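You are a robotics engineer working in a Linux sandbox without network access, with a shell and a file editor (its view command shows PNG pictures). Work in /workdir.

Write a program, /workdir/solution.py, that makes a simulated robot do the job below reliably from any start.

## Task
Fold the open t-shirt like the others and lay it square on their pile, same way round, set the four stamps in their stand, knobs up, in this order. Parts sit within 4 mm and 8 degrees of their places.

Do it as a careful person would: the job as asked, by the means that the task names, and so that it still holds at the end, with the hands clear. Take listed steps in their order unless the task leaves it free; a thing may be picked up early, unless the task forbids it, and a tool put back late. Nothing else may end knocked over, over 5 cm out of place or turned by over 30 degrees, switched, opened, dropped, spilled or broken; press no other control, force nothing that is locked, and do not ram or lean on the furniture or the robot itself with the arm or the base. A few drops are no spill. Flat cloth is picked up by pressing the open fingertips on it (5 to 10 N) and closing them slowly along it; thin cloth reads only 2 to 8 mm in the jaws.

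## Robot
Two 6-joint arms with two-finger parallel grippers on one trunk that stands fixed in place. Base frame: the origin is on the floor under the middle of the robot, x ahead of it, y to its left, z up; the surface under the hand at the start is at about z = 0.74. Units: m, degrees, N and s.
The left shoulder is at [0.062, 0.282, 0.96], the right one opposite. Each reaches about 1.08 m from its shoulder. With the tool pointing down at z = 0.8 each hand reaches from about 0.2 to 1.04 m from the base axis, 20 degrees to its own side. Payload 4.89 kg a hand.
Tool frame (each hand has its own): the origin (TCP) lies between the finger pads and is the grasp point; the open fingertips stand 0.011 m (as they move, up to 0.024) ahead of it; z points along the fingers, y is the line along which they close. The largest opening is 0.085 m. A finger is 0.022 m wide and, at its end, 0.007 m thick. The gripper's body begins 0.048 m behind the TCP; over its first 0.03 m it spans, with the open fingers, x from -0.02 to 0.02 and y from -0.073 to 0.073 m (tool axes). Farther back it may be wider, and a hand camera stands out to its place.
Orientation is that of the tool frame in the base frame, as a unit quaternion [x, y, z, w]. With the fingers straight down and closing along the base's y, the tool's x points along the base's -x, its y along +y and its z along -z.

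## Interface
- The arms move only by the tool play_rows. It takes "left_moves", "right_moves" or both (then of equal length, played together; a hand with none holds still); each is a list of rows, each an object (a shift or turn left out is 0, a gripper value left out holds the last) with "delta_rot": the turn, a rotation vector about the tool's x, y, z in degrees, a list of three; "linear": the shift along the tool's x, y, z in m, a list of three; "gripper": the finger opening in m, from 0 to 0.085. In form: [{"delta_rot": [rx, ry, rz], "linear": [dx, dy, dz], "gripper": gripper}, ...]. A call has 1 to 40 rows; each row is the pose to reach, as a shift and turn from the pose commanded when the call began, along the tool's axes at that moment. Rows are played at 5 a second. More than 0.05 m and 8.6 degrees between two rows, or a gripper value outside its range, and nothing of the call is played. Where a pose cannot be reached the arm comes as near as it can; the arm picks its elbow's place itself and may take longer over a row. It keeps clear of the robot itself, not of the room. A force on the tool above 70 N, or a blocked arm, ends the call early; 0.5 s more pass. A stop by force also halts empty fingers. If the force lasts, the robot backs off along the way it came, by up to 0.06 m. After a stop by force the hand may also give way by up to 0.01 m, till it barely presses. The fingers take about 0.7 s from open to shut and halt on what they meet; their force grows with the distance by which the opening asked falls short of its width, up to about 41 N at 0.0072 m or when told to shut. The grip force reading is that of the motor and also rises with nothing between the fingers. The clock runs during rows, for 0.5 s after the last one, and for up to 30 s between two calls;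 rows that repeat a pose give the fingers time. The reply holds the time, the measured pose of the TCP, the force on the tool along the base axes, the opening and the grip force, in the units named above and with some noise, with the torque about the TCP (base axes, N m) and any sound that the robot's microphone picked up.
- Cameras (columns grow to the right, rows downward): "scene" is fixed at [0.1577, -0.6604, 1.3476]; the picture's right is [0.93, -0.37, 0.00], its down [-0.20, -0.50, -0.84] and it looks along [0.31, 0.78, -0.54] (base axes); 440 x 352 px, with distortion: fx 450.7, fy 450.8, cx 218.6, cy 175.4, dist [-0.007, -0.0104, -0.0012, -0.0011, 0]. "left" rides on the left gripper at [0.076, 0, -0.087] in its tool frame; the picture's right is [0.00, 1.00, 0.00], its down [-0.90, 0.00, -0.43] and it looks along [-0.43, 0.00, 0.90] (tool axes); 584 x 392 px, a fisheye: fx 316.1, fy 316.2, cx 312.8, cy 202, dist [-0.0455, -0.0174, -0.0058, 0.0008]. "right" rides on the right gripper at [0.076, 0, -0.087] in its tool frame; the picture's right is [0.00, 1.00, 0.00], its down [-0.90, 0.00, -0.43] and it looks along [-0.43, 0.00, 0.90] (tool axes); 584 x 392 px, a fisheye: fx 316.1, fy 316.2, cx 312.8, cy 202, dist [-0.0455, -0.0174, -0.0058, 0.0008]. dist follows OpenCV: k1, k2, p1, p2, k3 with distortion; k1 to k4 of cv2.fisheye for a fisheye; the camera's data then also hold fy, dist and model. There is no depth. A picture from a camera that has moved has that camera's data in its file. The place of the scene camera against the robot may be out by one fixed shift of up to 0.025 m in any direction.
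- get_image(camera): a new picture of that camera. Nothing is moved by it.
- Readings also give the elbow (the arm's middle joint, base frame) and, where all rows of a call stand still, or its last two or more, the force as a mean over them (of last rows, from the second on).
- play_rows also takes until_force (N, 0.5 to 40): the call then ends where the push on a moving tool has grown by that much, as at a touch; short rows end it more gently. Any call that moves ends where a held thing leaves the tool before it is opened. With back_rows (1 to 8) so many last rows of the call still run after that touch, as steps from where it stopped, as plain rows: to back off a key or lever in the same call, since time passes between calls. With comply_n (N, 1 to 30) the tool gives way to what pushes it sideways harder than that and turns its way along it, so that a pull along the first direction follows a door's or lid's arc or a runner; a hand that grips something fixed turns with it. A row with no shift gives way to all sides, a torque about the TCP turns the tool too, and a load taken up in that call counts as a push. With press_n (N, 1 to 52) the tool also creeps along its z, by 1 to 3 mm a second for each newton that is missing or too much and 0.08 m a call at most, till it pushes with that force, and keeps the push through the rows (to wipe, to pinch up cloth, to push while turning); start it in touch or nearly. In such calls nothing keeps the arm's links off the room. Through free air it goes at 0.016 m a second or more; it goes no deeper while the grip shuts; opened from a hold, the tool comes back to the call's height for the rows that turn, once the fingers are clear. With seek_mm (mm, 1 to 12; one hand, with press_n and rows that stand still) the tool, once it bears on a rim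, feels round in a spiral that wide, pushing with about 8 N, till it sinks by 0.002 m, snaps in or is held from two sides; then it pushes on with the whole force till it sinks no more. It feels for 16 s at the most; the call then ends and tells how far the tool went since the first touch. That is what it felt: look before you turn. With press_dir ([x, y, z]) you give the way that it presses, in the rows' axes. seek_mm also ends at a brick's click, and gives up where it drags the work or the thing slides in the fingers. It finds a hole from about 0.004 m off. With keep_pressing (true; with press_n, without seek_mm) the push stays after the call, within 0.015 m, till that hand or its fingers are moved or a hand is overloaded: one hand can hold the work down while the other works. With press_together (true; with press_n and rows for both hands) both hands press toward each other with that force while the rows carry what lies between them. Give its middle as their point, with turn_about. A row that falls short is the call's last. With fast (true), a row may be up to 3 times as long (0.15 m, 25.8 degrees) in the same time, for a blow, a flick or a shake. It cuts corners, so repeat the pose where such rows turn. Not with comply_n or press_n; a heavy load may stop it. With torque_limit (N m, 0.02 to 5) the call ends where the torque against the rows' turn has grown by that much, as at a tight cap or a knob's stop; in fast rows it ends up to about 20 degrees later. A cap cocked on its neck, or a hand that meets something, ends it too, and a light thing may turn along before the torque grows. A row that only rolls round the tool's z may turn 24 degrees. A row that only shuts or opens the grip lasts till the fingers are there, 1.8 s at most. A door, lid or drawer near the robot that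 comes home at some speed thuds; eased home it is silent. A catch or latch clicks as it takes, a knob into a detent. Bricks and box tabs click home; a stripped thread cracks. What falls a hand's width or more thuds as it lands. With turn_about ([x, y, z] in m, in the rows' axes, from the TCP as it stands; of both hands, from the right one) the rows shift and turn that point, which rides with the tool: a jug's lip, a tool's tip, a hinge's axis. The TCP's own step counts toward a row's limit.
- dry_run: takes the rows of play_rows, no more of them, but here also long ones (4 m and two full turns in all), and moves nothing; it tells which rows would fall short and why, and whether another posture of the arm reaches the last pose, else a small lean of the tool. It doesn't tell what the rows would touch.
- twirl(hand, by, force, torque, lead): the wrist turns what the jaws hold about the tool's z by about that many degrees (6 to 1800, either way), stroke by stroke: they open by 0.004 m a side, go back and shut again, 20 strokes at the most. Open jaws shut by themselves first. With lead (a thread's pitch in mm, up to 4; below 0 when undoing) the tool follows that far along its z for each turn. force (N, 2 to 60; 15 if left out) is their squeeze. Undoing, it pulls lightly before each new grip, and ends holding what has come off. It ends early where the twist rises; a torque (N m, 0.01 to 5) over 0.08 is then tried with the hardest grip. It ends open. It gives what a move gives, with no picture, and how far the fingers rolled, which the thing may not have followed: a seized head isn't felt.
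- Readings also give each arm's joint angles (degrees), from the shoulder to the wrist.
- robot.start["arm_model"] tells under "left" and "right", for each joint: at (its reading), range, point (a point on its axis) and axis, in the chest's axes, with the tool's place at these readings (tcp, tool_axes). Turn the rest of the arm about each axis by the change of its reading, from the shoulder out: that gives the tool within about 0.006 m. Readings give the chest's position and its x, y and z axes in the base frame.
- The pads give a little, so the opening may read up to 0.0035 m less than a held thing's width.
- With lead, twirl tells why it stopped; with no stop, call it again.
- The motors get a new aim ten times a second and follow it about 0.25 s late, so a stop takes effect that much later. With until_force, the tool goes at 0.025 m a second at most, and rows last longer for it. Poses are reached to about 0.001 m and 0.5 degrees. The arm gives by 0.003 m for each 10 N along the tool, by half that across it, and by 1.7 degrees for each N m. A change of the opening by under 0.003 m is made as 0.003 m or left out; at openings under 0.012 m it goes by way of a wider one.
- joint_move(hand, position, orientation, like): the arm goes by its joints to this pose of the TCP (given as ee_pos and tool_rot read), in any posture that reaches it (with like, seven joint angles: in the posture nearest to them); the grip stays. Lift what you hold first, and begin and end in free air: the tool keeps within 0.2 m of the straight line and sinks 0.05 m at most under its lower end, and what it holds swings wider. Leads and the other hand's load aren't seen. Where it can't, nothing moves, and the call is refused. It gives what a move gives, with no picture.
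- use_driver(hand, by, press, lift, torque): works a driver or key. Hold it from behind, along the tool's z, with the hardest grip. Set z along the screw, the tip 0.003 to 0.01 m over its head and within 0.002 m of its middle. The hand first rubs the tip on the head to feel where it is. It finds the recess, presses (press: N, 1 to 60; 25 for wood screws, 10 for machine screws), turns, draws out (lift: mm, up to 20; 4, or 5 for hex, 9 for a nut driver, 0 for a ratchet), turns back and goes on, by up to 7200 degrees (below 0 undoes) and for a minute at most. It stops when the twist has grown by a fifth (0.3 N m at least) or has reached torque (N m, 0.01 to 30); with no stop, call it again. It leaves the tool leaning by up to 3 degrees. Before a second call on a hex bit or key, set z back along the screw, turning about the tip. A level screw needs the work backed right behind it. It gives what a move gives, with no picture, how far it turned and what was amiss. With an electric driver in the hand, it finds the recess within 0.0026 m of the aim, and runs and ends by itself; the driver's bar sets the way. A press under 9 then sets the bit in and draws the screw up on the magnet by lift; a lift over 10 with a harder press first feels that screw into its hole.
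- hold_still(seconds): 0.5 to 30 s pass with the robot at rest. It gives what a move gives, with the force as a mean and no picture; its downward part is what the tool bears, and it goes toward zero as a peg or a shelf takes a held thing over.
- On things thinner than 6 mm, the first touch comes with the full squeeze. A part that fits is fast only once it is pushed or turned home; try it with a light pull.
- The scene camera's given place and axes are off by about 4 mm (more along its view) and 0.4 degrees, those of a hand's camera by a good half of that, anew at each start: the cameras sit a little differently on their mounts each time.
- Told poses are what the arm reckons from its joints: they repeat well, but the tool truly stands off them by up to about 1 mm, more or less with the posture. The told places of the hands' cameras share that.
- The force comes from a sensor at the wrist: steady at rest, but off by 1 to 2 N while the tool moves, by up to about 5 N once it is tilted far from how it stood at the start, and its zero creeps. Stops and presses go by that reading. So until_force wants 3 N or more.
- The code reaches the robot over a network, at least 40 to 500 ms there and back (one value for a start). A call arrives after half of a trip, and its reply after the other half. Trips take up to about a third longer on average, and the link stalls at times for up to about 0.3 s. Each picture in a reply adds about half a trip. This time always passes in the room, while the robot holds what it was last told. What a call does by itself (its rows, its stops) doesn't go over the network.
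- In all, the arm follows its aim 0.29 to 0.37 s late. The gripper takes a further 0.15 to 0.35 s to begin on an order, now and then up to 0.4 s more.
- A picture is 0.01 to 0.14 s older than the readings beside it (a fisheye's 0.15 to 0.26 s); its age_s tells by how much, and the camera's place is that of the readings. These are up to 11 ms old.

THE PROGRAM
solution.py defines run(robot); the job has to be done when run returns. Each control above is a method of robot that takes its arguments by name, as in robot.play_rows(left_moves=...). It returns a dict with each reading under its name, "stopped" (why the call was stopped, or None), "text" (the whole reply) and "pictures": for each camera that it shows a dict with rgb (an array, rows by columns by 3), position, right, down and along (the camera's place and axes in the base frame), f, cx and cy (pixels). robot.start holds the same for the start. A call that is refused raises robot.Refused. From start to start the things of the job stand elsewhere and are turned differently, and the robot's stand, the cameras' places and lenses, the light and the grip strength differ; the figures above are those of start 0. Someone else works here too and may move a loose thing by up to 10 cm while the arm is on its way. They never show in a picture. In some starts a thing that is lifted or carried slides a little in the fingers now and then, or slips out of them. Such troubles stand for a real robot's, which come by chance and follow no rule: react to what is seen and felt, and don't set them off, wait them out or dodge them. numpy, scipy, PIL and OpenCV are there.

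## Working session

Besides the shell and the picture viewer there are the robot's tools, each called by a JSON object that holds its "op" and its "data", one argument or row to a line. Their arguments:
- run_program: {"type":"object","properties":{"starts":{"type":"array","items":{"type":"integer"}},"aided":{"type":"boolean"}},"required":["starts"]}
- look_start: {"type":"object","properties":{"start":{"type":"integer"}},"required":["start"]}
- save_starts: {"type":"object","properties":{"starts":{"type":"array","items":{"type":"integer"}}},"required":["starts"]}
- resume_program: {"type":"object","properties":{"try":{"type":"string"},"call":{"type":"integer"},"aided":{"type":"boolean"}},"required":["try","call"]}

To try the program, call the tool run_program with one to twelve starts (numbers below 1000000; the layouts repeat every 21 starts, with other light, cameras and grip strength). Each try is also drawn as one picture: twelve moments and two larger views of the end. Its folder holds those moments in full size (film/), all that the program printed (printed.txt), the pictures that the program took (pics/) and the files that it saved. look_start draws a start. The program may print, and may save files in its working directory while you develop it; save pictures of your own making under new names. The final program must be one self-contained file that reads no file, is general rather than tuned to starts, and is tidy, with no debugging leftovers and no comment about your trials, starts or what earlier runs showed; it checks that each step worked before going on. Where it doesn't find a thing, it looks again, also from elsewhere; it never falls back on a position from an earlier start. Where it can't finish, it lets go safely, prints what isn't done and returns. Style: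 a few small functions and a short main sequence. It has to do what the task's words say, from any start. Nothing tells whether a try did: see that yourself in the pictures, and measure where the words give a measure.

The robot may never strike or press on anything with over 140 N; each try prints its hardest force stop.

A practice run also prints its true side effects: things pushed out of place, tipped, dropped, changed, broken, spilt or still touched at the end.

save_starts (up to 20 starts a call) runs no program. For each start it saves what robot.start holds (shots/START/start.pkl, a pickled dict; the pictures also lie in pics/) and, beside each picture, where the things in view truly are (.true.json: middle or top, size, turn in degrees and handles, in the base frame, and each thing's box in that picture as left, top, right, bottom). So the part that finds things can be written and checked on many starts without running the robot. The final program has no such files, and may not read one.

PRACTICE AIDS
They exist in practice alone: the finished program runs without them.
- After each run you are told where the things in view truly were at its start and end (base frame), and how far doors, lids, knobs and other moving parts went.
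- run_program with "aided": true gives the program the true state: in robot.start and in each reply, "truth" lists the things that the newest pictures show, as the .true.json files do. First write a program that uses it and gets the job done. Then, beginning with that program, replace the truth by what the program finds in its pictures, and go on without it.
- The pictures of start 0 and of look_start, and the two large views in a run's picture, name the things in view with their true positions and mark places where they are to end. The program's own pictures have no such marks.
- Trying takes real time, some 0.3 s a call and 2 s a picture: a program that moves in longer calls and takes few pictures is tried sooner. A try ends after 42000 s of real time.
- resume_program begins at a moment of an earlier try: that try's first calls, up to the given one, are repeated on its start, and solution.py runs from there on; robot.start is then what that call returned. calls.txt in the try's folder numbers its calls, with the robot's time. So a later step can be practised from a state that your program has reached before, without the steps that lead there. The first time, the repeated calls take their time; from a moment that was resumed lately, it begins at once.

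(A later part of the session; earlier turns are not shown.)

{"op": "run_program", "data": {
  "starts": [0,2,5,7,10,12,16,20],
  "aided": true
}}

```text
start 0: the program ran to its end; ended at 416 s after 342 calls; force stops 0; side effects: none; picture: runs/054_start0/film.png
truly, at the start (base frame, m): blue t-shirt middle [0.506, -0.25, 0.742], its own corners (two of the hem, then the upper outer ends) [[0.283, -0.428, 0.742], [0.266, -0.096, 0.742], [0.608, 0.008, 0.743], [0.634, -0.496, 0.743]], the middle of its top edge [0.709, -0.239, 0.742], 100% lying open; round stamp middle [0.33, 0.109, 0.763], turned 72.0 degrees; round stamp middle [0.319, 0.242, 0.763], turned 2.0 degrees; round stamp middle [0.407, -0.052, 0.763], turned -17.0 degrees; round stamp middle [0.457, 0.216, 0.763], turned 17.0 degrees; stamp stand middle [0.565, 0.15, 0.749], turned -90.0 degrees; kit case middle [0.855, 0.11, 0.757], turned 90.0 degrees; napkin middle [0.88, -0.26, 0.741], its own corners [[1.044, -0.128, 0.741], [0.748, -0.097, 0.742], [0.722, -0.392, 0.741], [1.008, -0.422, 0.741]], 99% lying open; hexagonal resist block middle [0.75, -0.545, 0.758], turned 107.0 degrees
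truly, at the end (base frame, m): blue t-shirt middle [0.506, -0.25, 0.742], its own corners (two of the hem, then the upper outer ends) [[0.283, -0.428, 0.742], [0.266, -0.096, 0.742], [0.608, 0.008, 0.743], [0.634, -0.496, 0.743]], the middle of its top edge [0.709, -0.239, 0.742], 100% lying open; round stamp middle [0.564, 0.121, 0.769], turned 90.0 degrees; round stamp middle [0.565, 0.234, 0.769], turned 41.0 degrees; round stamp middle [0.565, 0.065, 0.769], turned 6.0 degrees; round stamp middle [0.566, 0.178, 0.769], turned 163.0 degrees; folded blue t-shirt middle [0.465, -0.621, 0.771], turned -98.0 degrees; folded blue t-shirt middle [0.464, -0.624, 0.75], turned -100.0 degrees; hexagonal resist block middle [0.75, -0.545, 0.758], turned 107.0 degrees
seated 0 upright [-0.2    0.157] -90 ('tilt', 0, [1.0, 0.0]) stand [0.563 0.148]
seated 1 upright [0.068 0.106] -90 ('tilt', 0, [0.0, 0.0]) stand [0.563 0.148]
seated 1 upright [-0.039  0.234] -90 ('tilt', 0, [1.0, 0.0]) stand [0.563 0.148]
seated 2 upright [0.095 0.244] -90 ('tilt', 0, [0.0, -0.0]) stand [0.563 0.148]
seated 2 fallen [0.062 0.093] 150 ('tilt', 91, [18.0, -1.0]) stand [0.564 0.148]
PLACED [-0.017  0.074] angle -65
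seated 2 fallen [-0.018  0.078] -66 ('tilt', 91, [21.0, -0.0]) stand [0.563 0.148]
   grip True (0.0451, 38.7) w 0.0466 z 0.773 lean [-34. -15.]
seated 2 upright [-0.089  0.148] -90 ('tilt', 0, [1.0, 0.0]) stand [0.563 0.149]
seated 3 fallen [0.105 0.245] 142 ('tilt', 91, [19.0, 1.0]) stand [0.564 0.148]
   grip True (0.0458, 40.7) w 0.0466 z 0.773 lean [22. 29.]
seated 3 upright [-0.094  0.126] -90 ('tilt', 0, [0.0, -0.0]) stand [0.563 0.149]
seated 3 fallen [-0.087  0.125] 138 ('tilt', 91, [19.0, 1.0]) stand [0.563 0.148]
PLACED [ 0.019 -0.072] angle 90
seated 3 fallen [ 0.016 -0.079] 90 ('tilt', 79, [24.0, -2.0]) stand [0.563 0.148]
   grip True (0.0458, 39.6) w 0.0466 z 0.773 lean [38. -0.]
seated 3 upright [-0.092  0.136] -90 ('tilt', 0, [1.0, -0.0]) stand [0.563 0.148]

start 2: the program ran to its end; ended at 446 s after 344 calls; force stops 0; side effects: none; picture: runs/054_start2/film.png
truly, at the start (base frame, m): blue t-shirt middle [0.744, 0.15, 0.742], its own corners (two of the hem, then the upper outer ends) [[0.966, 0.328, 0.742], [0.984, -0.004, 0.742], [0.642, -0.108, 0.743], [0.616, 0.396, 0.743]], the middle of its top edge [0.541, 0.139, 0.742], 100% lying open; round stamp middle [0.922, -0.083, 0.763], turned -154.0 degrees; round stamp middle [0.78, -0.139, 0.763], turned 20.0 degrees; round stamp middle [0.857, -0.17, 0.763], turned -144.0 degrees; round stamp middle [0.873, -0.365, 0.763], turned 126.0 degrees; napkin middle [0.37, 0.16, 0.741], its own corners [[0.206, 0.027, 0.741], [0.502, -0.003, 0.742], [0.528, 0.292, 0.741], [0.242, 0.322, 0.741]], 99% lying open; kit case middle [0.395, -0.21, 0.757], turned -90.0 degrees; stamp stand middle [0.685, -0.25, 0.749], turned 90.0 degrees; hexagonal resist block middle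 [0.5, 0.445, 0.758], turned -73.0 degrees; blue indigo pot middle [0.425, 0.445, 0.766], turned -90.0 degrees
truly, at the end (base frame, m): blue t-shirt middle [0.744, 0.15, 0.742], its own corners (two of the hem, then the upper outer ends) [[0.966, 0.328, 0.742], [0.984, -0.004, 0.742], [0.642, -0.108, 0.743], [0.616, 0.396, 0.743]], the middle of its top edge [0.541, 0.139, 0.742], 100% lying open; round stamp middle [0.686, -0.278, 0.769], turned -162.0 degrees; round stamp middle [0.685, -0.223, 0.769], turned 103.0 degrees; round stamp middle [0.685, -0.334, 0.769], turned -150.0 degrees; round stamp middle [0.685, -0.167, 0.769], turned -166.0 degrees; red madder pot middle [0.387, 0.525, 0.766], turned -90.0 degrees; square resist block middle [0.462, 0.525, 0.758], turned -73.0 degrees; blue indigo pot middle [0.425, 0.445, 0.766], turned -90.0 degrees; purple logwood pot middle [0.312, 0.525, 0.766], turned -90.0 degrees; hexagonal resist block middle [0.5, 0.445, 0.758], turned -73.0 degrees; triangular resist block middle [0.356, 0.447, 0.758], turned -73.0 degrees; yellow weld pot middle [0.275, 0.445, 0.766], turned -90.0 degrees; folded blue t-shirt middle [0.739, 0.531, 0.771], turned 77.0 degrees; folded blue t-shirt middle [0.741, 0.53, 0.75], turned 75.0 degrees; kit case middle [0.395, -0.21, 0.757], turned -90.0 degrees
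seated 0 upright [ 0.08  -0.171] -90 ('tilt', 0, [-0.0, 1.0]) stand [ 0.686 -0.25 ]
seated 1 upright [ 0.111 -0.094] -90 ('tilt', 0, [-0.0, 1.0]) stand [ 0.686 -0.25 ]
seated 1 upright [ 0.167 -0.236] -90 ('tilt', 0, [-0.0, 1.0]) stand [ 0.686 -0.25 ]
seated 2 fallen [ 0.12  -0.097] -158 ('tilt', 91, [21.0, 2.0]) stand [ 0.686 -0.25 ]
seated 2 upright [ 0.164 -0.064] -90 ('tilt', 0, [-0.0, 0.0]) stand [ 0.686 -0.25 ]
seated 2 fallen [ 0.171 -0.062] -154 ('tilt', 91, [19.0, -1.0]) stand [ 0.686 -0.25 ]
PLACED [0.036 0.062] angle 205
seated 2 fallen [0.04 0.06] -158 ('tilt', 91, [20.0, 1.0]) stand [ 0.686 -0.25 ]
   grip True (0.0195, 38.4) w 0.02 z 0.793 lean [0. 0.]
seated 2 fallen [-0.004  0.067] 134 ('tilt', 111, [12.0, 2.0]) stand [ 0.686 -0.25 ]
   grip True (0.0201, 37.6) w 0.02 z 0.793 lean [ 0. -0.]
seated 2 fallen [ 0.05  -0.194] -170 ('tilt', 111, [12.0, 3.0]) stand [ 0.686 -0.25 ]
   grip True (0.0465, 37.2) w 0.0466 z 0.773 lean [-6. 37.]
seated 2 upright [-0.03  -0.091] -90 ('tilt', 0, [0.0, 1.0]) stand [ 0.686 -0.25 ]
seated 3 upright [-0.115 -0.187] -90 ('tilt', 0, [0.0, 0.0]) stand [ 0.686 -0.25 ]
seated 3 fallen [-0.105 -0.204] -178 ('tilt', 91, [20.0, -2.0]) stand [ 0.686 -0.25 ]
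PLACED [-0.065 -0.059] angle 10
seated 3 fallen [-0.066 -0.064] 10 ('tilt', 91, [20.0, 5.0]) stand [ 0.686 -0.25 ]
   grip True (0.0195, 38.1) w 0.02 z 0.793 lean [0. 0.]
seated 3 fallen [ 0.045 -0.193] 14 ('tilt', 91, [19.0, 0.0]) stand [ 0.686 -0.25 ]
   grip True (0.0452, 37.3) w 0.0466 z 0.773 lean [  9. -37.]
seated 3 upright [-0.021 -0.101] -90 ('tilt', 0, [0.0, 0.0]) stand [ 0.686 -0.25 ]

start 5: the program ran to its end; ended at 446 s after 302 calls; force stops 0; side effects: none; picture: runs/054_start5/film.png
truly, at the start (base frame, m): blue t-shirt middle [0.744, 0.2, 0.742], its own corners (two of the hem, then the upper outer ends) [[0.966, 0.378, 0.742], [0.984, 0.046, 0.742], [0.642, -0.058, 0.743], [0.616, 0.446, 0.743]], the middle of its top edge [0.541, 0.189, 0.742], 100% lying open; round stamp middle [0.837, -0.062, 0.763], turned 48.0 degrees; round stamp middle [0.89, -0.214, 0.763], turned 178.0 degrees; round stamp middle [0.901, -0.299, 0.763], turned -14.0 degrees; round stamp middle [0.958, -0.092, 0.763], turned -167.0 degrees; stamp stand middle [0.685, -0.2, 0.749], turned 90.0 degrees; kit case middle [0.395, -0.16, 0.757], turned -90.0 degrees; napkin middle [0.37, 0.21, 0.741], its own corners [[0.206, 0.077, 0.741], [0.502, 0.047, 0.742], [0.528, 0.342, 0.741], [0.242, 0.372, 0.741]], 99% lying open; hexagonal resist block middle [0.5, 0.495, 0.758], turned -73.0 degrees; blue indigo pot middle [0.425, 0.495, 0.766], turned -90.0 degrees
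truly, at the end (base frame, m): blue t-shirt middle [0.744, 0.2, 0.742], its own corners (two of the hem, then the upper outer ends) [[0.966, 0.378, 0.742], [0.984, 0.046, 0.742], [0.642, -0.058, 0.743], [0.616, 0.446, 0.743]], the middle of its top edge [0.541, 0.189, 0.742], 100% lying open; round stamp middle [0.686, -0.171, 0.769], turned -141.0 degrees; round stamp middle [0.686, -0.283, 0.769], turned 178.0 degrees; round stamp middle [0.685, -0.115, 0.769], turned 102.0 degrees; round stamp middle [0.686, -0.228, 0.769], turned -171.0 degrees; blue indigo pot middle [0.425, 0.495, 0.766], turned -90.0 degrees; red madder pot middle [0.387, 0.575, 0.766], turned -90.0 degrees; square resist block middle [0.462, 0.575, 0.758], turned -73.0 degrees; hexagonal resist block middle [0.5, 0.495, 0.758], turned -73.0 degrees; triangular resist block middle [0.356, 0.497, 0.758], turned -73.0 degrees; purple logwood pot middle [0.312, 0.575, 0.766], turned -90.0 degrees; yellow weld pot middle [0.275, 0.495, 0.766], turned -90.0 degrees; folded blue t-shirt middle [0.773, 0.59, 0.771], turned 75.0 degrees; folded blue t-shirt middle [0.775, 0.587, 0.75], turned 72.0 degrees
seated 0 upright [-0.016 -0.205] -90 ('tilt', 0, [1.0, 0.0]) stand [ 0.685 -0.2  ]
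seated 1 upright [ 0.137 -0.153] -90 ('tilt', 0, [1.0, -0.0]) stand [ 0.685 -0.2  ]
seated 1 upright [ 0.105 -0.273] -90 ('tilt', 0, [1.0, 0.0]) stand [ 0.685 -0.2  ]
seated 2 fallen [ 0.139 -0.14 ] -154 ('tilt', 91, [19.0, 1.0]) stand [ 0.685 -0.2  ]
PLACED [0.052 0.074] angle 245
seated 2 fallen [0.048 0.08 ] -114 ('tilt', 91, [21.0, 1.0]) stand [ 0.685 -0.2  ]
   grip True (0.0456, 33.5) w 0.0466 z 0.773 lean [-34.  15.]
seated 2 upright [ 0.065 -0.189] -90 ('tilt', 0, [1.0, 0.0]) stand [ 0.685 -0.2  ]
seated 2 fallen [ 0.07  -0.177] -162 ('tilt', 91, [20.0, -0.0]) stand [ 0.685 -0.2  ]
seated 2 upright [-0.048 -0.148] -90 ('tilt', 0, [1.0, -0.0]) stand [ 0.685 -0.2  ]
seated 3 upright [-0.1   -0.215] -90 ('tilt', 0, [1.0, -0.0]) stand [ 0.685 -0.2  ]
seated 3 fallen [-0.093 -0.217] -170 ('tilt', 91, [20.0, 3.0]) stand [ 0.685 -0.2  ]
seated 3 fallen [-0.074 -0.097] -102 ('tilt', 111, [12.0, -2.0]) stand [ 0.685 -0.2  ]
   grip True (0.046, 32.7) w 0.0466 z 0.773 lean [-37.   7.]
seated 3 upright [ 0.054 -0.164] -90 ('tilt', 0, [0.0, 1.0]) stand [ 0.685 -0.2  ]

start 7: the program ran to its end; ended at 501 s after 409 calls; force stops 0; side effects: none; picture: runs/054_start7/film.png
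truly, at the start (base frame, m): blue t-shirt middle [0.744, 0.2, 0.742], its own corners (two of the hem, then the upper outer ends) [[0.966, 0.378, 0.742], [0.984, 0.046, 0.742], [0.642, -0.058, 0.743], [0.616, 0.446, 0.743]], the middle of its top edge [0.541, 0.189, 0.742], 100% lying open; round stamp middle [0.879, 0.003, 0.763], turned 155.0 degrees; round stamp middle [0.867, -0.178, 0.763], turned 124.0 degrees; round stamp middle [0.769, -0.037, 0.763], turned 165.0 degrees; round stamp middle [0.911, -0.27, 0.763], turned 143.0 degrees; stamp stand middle [0.685, -0.2, 0.749], turned 90.0 degrees; napkin middle [0.37, 0.21, 0.741], its own corners [[0.206, 0.077, 0.741], [0.502, 0.047, 0.742], [0.528, 0.342, 0.741], [0.242, 0.372, 0.741]], 99% lying open; kit case middle [0.395, -0.16, 0.757], turned -90.0 degrees
truly, at the end (base frame, m): blue t-shirt middle [0.744, 0.2, 0.742], its own corners (two of the hem, then the upper outer ends) [[0.966, 0.378, 0.742], [0.984, 0.046, 0.742], [0.642, -0.058, 0.743], [0.616, 0.446, 0.743]], the middle of its top edge [0.541, 0.189, 0.742], 100% lying open; round stamp middle [0.686, -0.116, 0.769], turned -21.0 degrees; round stamp middle [0.685, -0.284, 0.769], turned 120.0 degrees; round stamp middle [0.685, -0.227, 0.769], turned -124.0 degrees; round stamp middle [0.685, -0.172, 0.769], turned 154.0 degrees; blue indigo pot middle [0.425, 0.495, 0.766], turned -90.0 degrees; red madder pot middle [0.387, 0.575, 0.766], turned -90.0 degrees; square resist block middle [0.462, 0.575, 0.758], turned -73.0 degrees; hexagonal resist block middle [0.5, 0.495, 0.758], turned -73.0 degrees; triangular resist block middle [0.356, 0.497, 0.758], turned -73.0 degrees; purple logwood pot middle [0.312, 0.575, 0.766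], turned -90.0 degrees; yellow weld pot middle [0.275, 0.495, 0.766], turned -90.0 degrees
seated 0 upright [ 0.022 -0.187] -90 ('tilt', 0, [-0.0, -0.0]) stand [ 0.681 -0.2  ]
seated 1 upright [ 0.163 -0.088] -90 ('tilt', 0, [0.0, -0.0]) stand [ 0.681 -0.2  ]
seated 1 fallen [ 0.168 -0.078] -154 ('tilt', 91, [21.0, 4.0]) stand [ 0.681 -0.2  ]
PLACED [0.004 0.057] angle 180
seated 1 fallen [0.005 0.055] 178 ('tilt', 91, [20.0, 1.0]) stand [ 0.681 -0.2  ]
   grip True (0.0202, 26.7) w 0.02 z 0.793 lean [ 0. -0.]
seated 1 fallen [ 0.052 -0.172] -162 ('tilt', 111, [10.0, 5.0]) stand [ 0.681 -0.2  ]
   grip True (0.0464, 26.6) w 0.0466 z 0.773 lean [-11.  36.]
seated 1 upright [-0.032 -0.075] -90 ('tilt', 0, [0.0, -1.0]) stand [ 0.681 -0.2  ]
seated 2 upright [ 0.204 -0.198] -90 ('tilt', 0, [0.0, -1.0]) stand [ 0.681 -0.2  ]
seated 2 upright [-0.069 -0.23 ] -90 ('tilt', 0, [0.0, -1.0]) stand [ 0.681 -0.2  ]
seated 3 fallen [ 0.206 -0.192] -146 ('tilt', 91, [17.0, 4.0]) stand [ 0.681 -0.2  ]
PLACED [-0.004  0.072] angle -90
seated 3 fallen [-0.002  0.081] -90 ('tilt', 91, [23.0, 2.0]) stand [ 0.681 -0.2  ]
   grip True (0.0454, 26.8) w 0.0466 z 0.773 lean [-38.  -0.]
seated 3 upright [ 0.068 -0.19 ] -90 ('tilt', 0, [-0.0, -1.0]) stand [ 0.681 -0.2  ]
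seated 3 fallen [ 0.073 -0.19 ] -162 ('tilt', 91, [18.0, -0.0]) stand [ 0.681 -0.2  ]
PLACED [-0.044  0.046] angle 90
seated 3 fallen [-0.042  0.045] 90 ('tilt', 91, [17.0, -1.0]) stand [ 0.681 -0.2  ]
   grip True (0.0202, 26.2) w 0.02 z 0.793 lean [0. 0.]
seated 3 fallen [ 0.07  -0.192] 18 ('tilt', 111, [13.0, -1.0]) stand [ 0.681 -0.2  ]
   grip True (0.0454, 26.4) w 0.0466 z 0.773 lean [ 11. -36.]
seated 3 upright [-0.008 -0.101] -90 ('tilt', 0, [-0.0, -1.0]) stand [ 0.681 -0.2  ]

start 10: the program ran to its end; ended at 503 s after 381 calls; force stops 0; side effects: none; picture: runs/054_start10/film.png
truly, at the start (base frame, m): blue t-shirt middle [0.744, 0.15, 0.742], its own corners (two of the hem, then the upper outer ends) [[0.966, 0.328, 0.742], [0.984, -0.004, 0.742], [0.642, -0.108, 0.743], [0.616, 0.396, 0.743]], the middle of its top edge [0.541, 0.139, 0.742], 100% lying open; round stamp middle [0.923, -0.159, 0.763], turned -152.0 degrees; round stamp middle [0.882, -0.236, 0.763], turned -1.0 degrees; round stamp middle [0.799, -0.254, 0.763], turned 110.0 degrees; round stamp middle [0.907, -0.369, 0.763], turned 155.0 degrees; stamp stand middle [0.685, -0.25, 0.749], turned 90.0 degrees; kit case middle [0.395, -0.21, 0.757], turned -90.0 degrees; napkin middle [0.37, 0.16, 0.741], its own corners [[0.206, 0.027, 0.741], [0.502, -0.003, 0.742], [0.528, 0.292, 0.741], [0.242, 0.322, 0.741]], 99% lying open; hexagonal resist block middle [0.5, 0.445, 0.758], turned -73.0 degrees; blue indigo pot middle [0.425, 0.445, 0.766], turned -90.0 degrees
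truly, at the end (base frame, m): blue t-shirt middle [0.744, 0.15, 0.742], its own corners (two of the hem, then the upper outer ends) [[0.966, 0.328, 0.742], [0.984, -0.004, 0.742], [0.642, -0.108, 0.743], [0.616, 0.396, 0.743]], the middle of its top edge [0.541, 0.139, 0.742], 100% lying open; round stamp middle [0.685, -0.277, 0.769], turned -156.0 degrees; round stamp middle [0.685, -0.333, 0.769], turned -5.0 degrees; round stamp middle [0.686, -0.165, 0.769], turned -14.0 degrees; round stamp middle [0.685, -0.221, 0.769], turned 170.0 degrees; red madder pot middle [0.387, 0.525, 0.766], turned -90.0 degrees; square resist block middle [0.462, 0.525, 0.758], turned -73.0 degrees; blue indigo pot middle [0.425, 0.445, 0.766], turned -90.0 degrees; purple logwood pot middle [0.312, 0.525, 0.766], turned -90.0 degrees; hexagonal resist block middle [0.5, 0.445, 0.758], turned -73.0 degrees; triangular resist block middle [0.356, 0.447, 0.758], turned -73.0 degrees; yellow weld pot middle [0.275, 0.445, 0.766], turned -90.0 degrees; folded blue t-shirt middle [0.784, 0.588, 0.771], turned 74.0 degrees; kit case middle [0.395, -0.21, 0.757], turned -90.0 degrees
seated 0 upright [ 0.016 -0.197] -90 ('tilt', 0, [-1.0, -2.0]) stand [ 0.686 -0.25 ]
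seated 1 upright [-0.002 -0.113] -90 ('tilt', 0, [-0.0, -1.0]) stand [ 0.686 -0.25 ]
seated 1 upright [ 0.093 -0.237] -90 ('tilt', 0, [-0.0, -2.0]) stand [ 0.686 -0.25 ]
seated 2 fallen [ 0.004 -0.108] -166 ('tilt', 91, [19.0, 1.0]) stand [ 0.686 -0.25 ]
PLACED [ 0.056 -0.059] angle -45
seated 2 fallen [ 0.055 -0.059] -46 ('tilt', 91, [18.0, -0.0]) stand [ 0.686 -0.25 ]
   grip True (0.0199, 26.0) w 0.02 z 0.793 lean [ 0. -0.]
seated 2 fallen [ 0.046 -0.198] 10 ('tilt', 111, [9.0, 6.0]) stand [ 0.686 -0.25 ]
   grip True (0.0468, 24.8) w 0.0466 z 0.773 lean [  6. -37.]
seated 2 upright [-0.028 -0.087] -90 ('tilt', 0, [-0.0, -2.0]) stand [ 0.686 -0.25 ]
seated 2 upright [-0.117 -0.221] -90 ('tilt', 0, [0.0, -1.0]) stand [ 0.686 -0.25 ]
seated 3 fallen [-0.022 -0.083] -170 ('tilt', 91, [20.0, -1.0]) stand [ 0.686 -0.25 ]
PLACED [-0.006 -0.055] angle 245
seated 3 fallen [-0.003 -0.056] -114 ('tilt', 91, [17.0, -2.0]) stand [ 0.686 -0.25 ]
   grip True (0.0195, 26.3) w 0.02 z 0.793 lean [0. 0.]
seated 3 fallen [ 0.064 -0.194] -162 ('tilt', 91, [21.0, -1.0]) stand [ 0.686 -0.25 ]
   grip True (0.0456, 25.0) w 0.0466 z 0.773 lean [-11.  36.]
seated 3 upright [-0.015 -0.105] -90 ('tilt', 0, [0.0, -2.0]) stand [ 0.686 -0.25 ]
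seated 3 fallen [-0.008 -0.103] -166 ('tilt', 91, [19.0, -0.0]) stand [ 0.686 -0.25 ]
PLACED [-0.072  0.062] angle 205
seated 3 fallen [-0.067  0.057] -158 ('tilt', 91, [19.0, -3.0]) stand [ 0.686 -0.25 ]
   grip True (0.0199, 25.8) w 0.02 z 0.793 lean [0. 0.]
seated 3 fallen [ 0.045 -0.182] -170 ('tilt', 111, [11.0, 1.0]) stand [ 0.686 -0.25 ]
   grip True (0.0456, 25.5) w 0.0466 z 0.773 lean [-6. 37.]
seated 3 upright [-0.035 -0.078] -90 ('tilt', 0, [-0.0, -2.0]) stand [ 0.686 -0.25 ]

start 12: the program ran to its end; ended at 607 s after 388 calls; force stops 0; side effects: none; picture: runs/054_start12/film.png
truly, at the start (base frame, m): blue t-shirt middle [0.744, 0.1, 0.742], its own corners (two of the hem, then the upper outer ends) [[0.966, 0.278, 0.742], [0.984, -0.054, 0.742], [0.642, -0.158, 0.743], [0.616, 0.346, 0.743]], the middle of its top edge [0.541, 0.089, 0.742], 100% lying open; round stamp middle [0.898, -0.223, 0.763], turned -108.0 degrees; round stamp middle [0.89, -0.414, 0.763], turned -129.0 degrees; round stamp middle [0.798, -0.305, 0.763], turned 95.0 degrees; round stamp middle [0.908, -0.316, 0.763], turned -147.0 degrees; napkin middle [0.37, 0.11, 0.741], its own corners [[0.206, -0.023, 0.741], [0.502, -0.053, 0.742], [0.528, 0.242, 0.741], [0.242, 0.272, 0.741]], 99% lying open; stamp stand middle [0.685, -0.3, 0.749], turned 90.0 degrees; kit case middle [0.395, -0.26, 0.757], turned -90.0 degrees; hexagonal resist block middle [0.5, 0.395, 0.758], turned -73.0 degrees; blue indigo pot middle [0.425, 0.395, 0.766], turned -90.0 degrees
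truly, at the end (base frame, m): blue t-shirt middle [0.744, 0.1, 0.742], its own corners (two of the hem, then the upper outer ends) [[0.966, 0.278, 0.742], [0.984, -0.054, 0.742], [0.642, -0.158, 0.743], [0.616, 0.346, 0.743]], the middle of its top edge [0.541, 0.089, 0.742], 100% lying open; round stamp middle [0.686, -0.216, 0.769], turned -123.0 degrees; round stamp middle [0.685, -0.272, 0.769], turned -116.0 degrees; round stamp middle [0.685, -0.328, 0.769], turned 94.0 degrees; round stamp middle [0.684, -0.383, 0.769], turned -151.0 degrees; red madder pot middle [0.387, 0.475, 0.766], turned -90.0 degrees; square resist block middle [0.462, 0.475, 0.758], turned -73.0 degrees; purple logwood pot middle [0.312, 0.475, 0.766], turned -90.0 degrees; blue indigo pot middle [0.425, 0.395, 0.766], turned -90.0 degrees; hexagonal resist block middle [0.5, 0.395, 0.758], turned -73.0 degrees; triangular resist block middle [0.356, 0.397, 0.758], turned -73.0 degrees; yellow weld pot middle [0.275, 0.395, 0.766], turned -90.0 degrees; kit case middle [0.395, -0.26, 0.757], turned -90.0 degrees
seated 0 upright [-0.018 -0.225] -90 ('tilt', 0, [-1.0, -0.0]) stand [ 0.684 -0.296]
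seated 1 upright [ 0.075 -0.214] -90 ('tilt', 0, [-0.0, -0.0]) stand [ 0.684 -0.296]
seated 1 upright [-0.007 -0.115] -90 ('tilt', 0, [-0.0, -0.0]) stand [ 0.684 -0.298]
seated 2 fallen [ 0.081 -0.203] -166 ('tilt', 91, [20.0, 2.0]) stand [ 0.684 -0.298]
PLACED [-0.082 -0.07 ] angle 45
seated 2 fallen [-0.081 -0.07 ] 46 ('tilt', 91, [17.0, 1.0]) stand [ 0.684 -0.296]
   grip True (0.0202, 38.6) w 0.02 z 0.793 lean [0. 0.]
seated 2 fallen [ 0.044 -0.181] 10 ('tilt', 111, [7.0, 1.0]) stand [ 0.684 -0.296]
   grip True (0.0454, 38.5) w 0.0466 z 0.773 lean [  6. -37.]
seated 2 upright [-0.033 -0.086] -90 ('tilt', 0, [0.0, 0.0]) stand [ 0.682 -0.298]
seated 2 upright [-0.115 -0.208] -90 ('tilt', 0, [-0.0, 0.0]) stand [ 0.684 -0.298]
seated 3 fallen [-0.024 -0.083] -174 ('tilt', 91, [22.0, 1.0]) stand [ 0.684 -0.298]
PLACED [-0.086  0.062] angle 205
seated 3 fallen [-0.085  0.062] -154 ('tilt', 91, [22.0, 1.0]) stand [ 0.684 -0.298]
   grip True (0.0194, 38.7) w 0.02 z 0.793 lean [0. 0.]
seated 3 fallen [ 0.032 -0.191] -174 ('tilt', 111, [14.0, 4.0]) stand [ 0.684 -0.298]
   grip True (0.0464, 38.6) w 0.0466 z 0.773 lean [-4. 38.]
seated 3 upright [-0.048 -0.086] -90 ('tilt', 0, [-1.0, 1.0]) stand [ 0.682 -0.298]
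seated 3 fallen [-0.04  -0.075] -174 ('tilt', 91, [22.0, 3.0]) stand [ 0.682 -0.298]
PLACED [ 0.07 -0.06] angle 205
seated 3 fallen [ 0.069 -0.052] -154 ('tilt', 91, [23.0, 4.0]) stand [ 0.684 -0.298]
   grip True (0.0194, 38.6) w 0.02 z 0.793 lean [0. 0.]
seated 3 fallen [ 0.045 -0.201] -170 ('tilt', 91, [20.0, 3.0]) stand [ 0.682 -0.298]
   grip True (0.0457, 38.2) w 0.0466 z 0.773 lean [-6. 37.]
seated 3 upright [-0.029 -0.106] -90 ('tilt', 0, [-0.0, -0.0]) stand [ 0.684 -0.298]

start 16: the program ran to its end; ended at 481 s after 401 calls; force stops 0; side effects: none; picture: runs/054_start16/film.png
truly, at the start (base frame, m): blue t-shirt middle [0.506, -0.25, 0.742], its own corners (two of the hem, then the upper outer ends) [[0.283, -0.428, 0.742], [0.266, -0.096, 0.742], [0.608, 0.008, 0.743], [0.634, -0.496, 0.743]], the middle of its top edge [0.709, -0.239, 0.742], 100% lying open; round stamp middle [0.378, 0.078, 0.763], turned 64.0 degrees; round stamp middle [0.417, -0.041, 0.763], turned -125.0 degrees; round stamp middle [0.303, 0.134, 0.763], turned 171.0 degrees; round stamp middle [0.469, 0.26, 0.763], turned 121.0 degrees; stamp stand middle [0.565, 0.15, 0.749], turned -90.0 degrees; napkin middle [0.88, -0.26, 0.741], its own corners [[1.044, -0.128, 0.741], [0.748, -0.097, 0.742], [0.722, -0.392, 0.741], [1.008, -0.422, 0.741]], 99% lying open; kit case middle [0.855, 0.11, 0.757], turned 90.0 degrees; hexagonal resist block middle [0.75, -0.545, 0.758], turned 107.0 degrees; blue indigo pot middle [0.825, -0.545, 0.766], turned 90.0 degrees
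truly, at the end (base frame, m): blue t-shirt middle [0.506, -0.25, 0.742], its own corners (two of the hem, then the upper outer ends) [[0.283, -0.428, 0.742], [0.266, -0.096, 0.742], [0.608, 0.008, 0.743], [0.634, -0.496, 0.743]], the middle of its top edge [0.709, -0.239, 0.742], 100% lying open; round stamp middle [0.565, 0.065, 0.769], turned 77.0 degrees; round stamp middle [0.565, 0.177, 0.769], turned 100.0 degrees; round stamp middle [0.565, 0.233, 0.769], turned -154.0 degrees; round stamp middle [0.565, 0.121, 0.769], turned 118.0 degrees; folded blue t-shirt middle [0.51, -0.657, 0.771], turned -58.0 degrees; folded blue t-shirt middle [0.505, -0.659, 0.75], turned -61.0 degrees; hexagonal resist block middle [0.75, -0.545, 0.758], turned 107.0 degrees
seated 0 upright [-0.073  0.186] -90 ('tilt', 0, [1.0, 1.0]) stand [0.564 0.148]
seated 1 upright [-0.191  0.146] -90 ('tilt', 0, [1.0, 1.0]) stand [0.564 0.148]
seated 1 upright [0.11  0.096] -90 ('tilt', 0, [1.0, 1.0]) stand [0.564 0.148]
   grip False (0.0, 18.1) w 0.0255 z 0.786 lean [ 0. -0.]
seated 1 fallen [-0.184  0.142] 130 ('tilt', 91, [20.0, 1.0]) stand [0.564 0.148]
PLACED [-0.049 -0.06 ] angle -25
seated 1 upright [0.095 0.173] -90 ('tilt', 0, [1.0, 1.0]) stand [0.564 0.148]
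seated 2 upright [-0.015  0.265] -90 ('tilt', 0, [3.0, 1.0]) stand [0.565 0.148]
seated 2 fallen [-0.053 -0.06 ] -26 ('tilt', 91, [20.0, 1.0]) stand [0.565 0.148]
   harness grip failed
seated 2 fallen [-0.054 -0.06 ] -26 ('tilt', 91, [20.0, 1.0]) stand [0.565 0.148]
   grip True (0.0195, 23.6) w 0.02 z 0.793 lean [ 0. -0.]
seated 2 fallen [-0.085  0.128] -42 ('tilt', 96, [17.0, -2.0]) stand [0.565 0.148]
   grip True (0.0456, 22.5) w 0.0466 z 0.773 lean [-24. -27.]
seated 2 upright [-0.007  0.096] -90 ('tilt', 0, [0.0, 1.0]) stand [0.564 0.148]
seated 3 fallen [-0.01   0.261] 134 ('tilt', 91, [19.0, 1.0]) stand [0.565 0.148]
   grip True (0.0456, 23.8) w 0.0466 z 0.773 lean [26. 25.]
seated 3 upright [-0.096  0.127] -90 ('tilt', 0, [1.0, 1.0]) stand [0.564 0.148]
seated 3 fallen [-0.091  0.123] 138 ('tilt', 91, [19.0, 0.0]) stand [0.564 0.148]
PLACED [-0.077 -0.057] angle 180
seated 3 fallen [-0.076 -0.056] 178 ('tilt', 91, [18.0, 2.0]) stand [0.564 0.148]
   grip True (0.0195, 23.8) w 0.02 z 0.793 lean [ 0. -0.]
seated 3 fallen [-0.093  0.129] 138 ('tilt', 111, [10.0, -1.0]) stand [0.564 0.148]
   grip True (0.0451, 23.9) w 0.0466 z 0.773 lean [24. 27.]
seated 3 upright [-0.021  0.108] -90 ('tilt', 0, [0.0, 1.0]) stand [0.564 0.148]

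start 20: the program ran to its end; ended at 682 s after 560 calls; force stops 0; side effects: none; picture: runs/054_start20/film.png
truly, at the start (base frame, m): blue t-shirt middle [0.744, 0.2, 0.742], its own corners (two of the hem, then the upper outer ends) [[0.966, 0.378, 0.742], [0.984, 0.046, 0.742], [0.642, -0.058, 0.743], [0.616, 0.446, 0.743]], the middle of its top edge [0.541, 0.189, 0.742], 100% lying open; round stamp middle [0.79, -0.004, 0.763], turned 1.0 degrees; round stamp middle [0.815, -0.089, 0.763], turned -142.0 degrees; round stamp middle [0.795, -0.313, 0.763], turned 162.0 degrees; round stamp middle [0.892, -0.203, 0.763], turned 25.0 degrees; napkin middle [0.37, 0.21, 0.741], its own corners [[0.206, 0.077, 0.741], [0.502, 0.047, 0.742], [0.528, 0.342, 0.741], [0.242, 0.372, 0.741]], 99% lying open; kit case middle [0.395, -0.16, 0.757], turned -90.0 degrees; stamp stand middle [0.685, -0.2, 0.749], turned 90.0 degrees; hexagonal resist block middle [0.5, 0.495, 0.758], turned -73.0 degrees; blue indigo pot middle [0.425, 0.495, 0.766], turned -90.0 degrees
truly, at the end (base frame, m): blue t-shirt middle [0.744, 0.2, 0.742], its own corners (two of the hem, then the upper outer ends) [[0.966, 0.378, 0.742], [0.984, 0.046, 0.742], [0.642, -0.058, 0.743], [0.616, 0.446, 0.743]], the middle of its top edge [0.541, 0.189, 0.742], 100% lying open; round stamp middle [0.685, -0.172, 0.769], turned -7.0 degrees; round stamp middle [0.685, -0.228, 0.769], turned -148.0 degrees; round stamp middle [0.685, -0.116, 0.769], turned 75.0 degrees; round stamp middle [0.685, -0.284, 0.769], turned 22.0 degrees; blue indigo pot middle [0.425, 0.495, 0.766], turned -90.0 degrees; red madder pot middle [0.387, 0.575, 0.766], turned -90.0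 degrees; square resist block middle [0.462, 0.575, 0.758], turned -73.0 degrees; hexagonal resist block middle [0.5, 0.495, 0.758], turned -73.0 degrees; triangular resist block middle [0.356, 0.497, 0.758], turned -73.0 degrees; purple logwood pot middle [0.312, 0.575, 0.766], turned -90.0 degrees; yellow weld pot middle [0.275, 0.495, 0.766], turned -90.0 degrees; folded blue t-shirt middle [0.746, 0.618, 0.771], turned 94.0 degrees; folded blue t-shirt middle [0.746, 0.613, 0.75], turned 92.0 degrees
seated 0 upright [-0.001 -0.208] -90 ('tilt', 0, [0.0, 1.0]) stand [ 0.684 -0.203]
seated 1 upright [-0.111 -0.111] -90 ('tilt', 0, [1.0, 1.0]) stand [ 0.684 -0.203]
seated 1 upright [ 0.113 -0.131] -90 ('tilt', 0, [1.0, 1.0]) stand [ 0.684 -0.203]
seated 2 fallen [-0.108 -0.106] -170 ('tilt', 91, [18.0, 5.0]) stand [ 0.684 -0.203]
PLACED [ 0.097 -0.055] angle 245
seated 2 fallen [ 0.098 -0.05 ] -114 ('tilt', 91, [21.0, 4.0]) stand [ 0.684 -0.203]
   grip True (0.0196, 26.3) w 0.02 z 0.793 lean [0. 0.]
seated 2 fallen [ 0.046 -0.202] -166 ('tilt', 111, [8.0, 1.0]) stand [ 0.684 -0.203]
   grip True (0.0455, 26.5) w 0.0466 z 0.773 lean [-9. 37.]
seated 2 upright [-0.011 -0.088] -90 ('tilt', 0, [1.0, 0.0]) stand [ 0.684 -0.203]
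seated 2 upright [ 0.198 -0.106] -90 ('tilt', 0, [0.0, 1.0]) stand [ 0.684 -0.203]
seated 3 fallen [-0.007 -0.09 ] -162 ('tilt', 91, [16.0, -0.0]) stand [ 0.684 -0.203]
PLACED [0.034 0.059] angle 170
seated 3 fallen [0.039 0.056] 170 ('tilt', 91, [17.0, 1.0]) stand [ 0.684 -0.203]
   grip True (0.0196, 26.3) w 0.02 z 0.793 lean [ 0. -0.]
seated 3 fallen [ 0.062 -0.194] -162 ('tilt', 111, [9.0, -1.0]) stand [ 0.684 -0.203]
   grip True (0.0455, 26.6) w 0.0466 z 0.773 lean [-11.  36.]
seated 3 upright [-0.021 -0.092] -90 ('tilt', 0, [0.0, 0.0]) stand [ 0.684 -0.203]
seated 3 fallen [-0.016 -0.091] -166 ('tilt', 91, [18.0, 3.0]) stand [ 0.684 -0.203]
PLACED [0.037 0.059] angle 170
seated 3 fallen [0.039 0.061] 170 ('tilt', 91, [17.0, 3.0]) stand [ 0.684 -0.203]
   grip True (0.02, 26.7) w 0.02 z 0.793 lean [ 0. -0.]
seated 3 fallen [ 0.063 -0.204] -162 ('tilt', 111, [8.0, -1.0]) stand [ 0.684 -0.203]
   grip True (0.0455, 26.4) w 0.0466 z 0.773 lean [-11.  36.]
seated 3 upright [-0.019 -0.093] -90 ('tilt', 0, [1.0, 1.0]) stand [ 0.684 -0.203]
```

```bash
cd /workdir; cat dev/h3.py | head -50; cat dev/final.py dev/h3.py > solution.py; python3 -c "import solution"
```

```text
# ---- dev harness: stamps only; the first and third stamp are turned upside down
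_seat, _stand, _next = seat_stamp, stand_up, next_stamp
STATE = {'n': 0, 'flip': False}
def turn_by(hand, stamp, lean, height):
    ahead = azimuth(stamp.origin - hand.base)
    yaw = ahead + np.clip(wrap(stamp.heading - ahead), -160, 160)
    pose = in_reach(hand, stamp.at((-0.004 * np.sign(lean), 0)), height, yaw, -lean * unit(stamp.heading))
    ok = grip_stamp(hand, pose, 2 * STAMP_RADIUS)
    print('   harness grip', ok, lean)
    if ok:
        hand.travel(in_reach(hand, stamp.origin, 0.06, yaw, lean * unit(stamp.heading)), clear=0.13)
        set_down(hand)

def seat_stamp(hand, centre, hole, bias):
    STATE['n'] += 1
    if STATE['n'] in (1, 3):
        turn_by(hand, Frame(centre, azimuth(centre - hand.base) + 90), 46, 0.002)
        STATE['flip'] = True
        return False
    return _seat(hand, centre, hole, bias)

def stand_up(hand, stand, stamp, stance, spot):
    if STATE['flip'] and stance == 'fallen':
        STATE['flip'] = False
        return turn_by(hand, stamp, -45, 0.008)
    return _stand(hand, stand, stamp, stance, spot)

def next_stamp(hand, stand, taken, bias):
    stamp, stance = _next(hand, stand, taken, bias)
    r = hand.robot.get_image(camera=hand.side)
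    ts = [t for t in r.get('truth') or [] if t['name'] == 'round stamp']
    t = min(ts, key=lambda t: np.linalg.norm(np.array(t['centre'][:2]) - stamp.origin)) if ts else None
    print('seated', len(taken), stance, stand.local(stamp.origin).round(3), round(wrap(stamp.heading - azimuth(stamp.origin - hand.base))),
          t and ('tilt', t['tilt'], ((stamp.origin - t['centre'][:2]) * 1e3).round().tolist()))
    return stamp, stance

def run(robot):
    hands = [Hand(robot, 'left'), Hand(robot, 'right')]
    try:
        set_stamps(hands)
    except Trouble as e:
        print('NOT DONE', e)
    park_all(hands)
```

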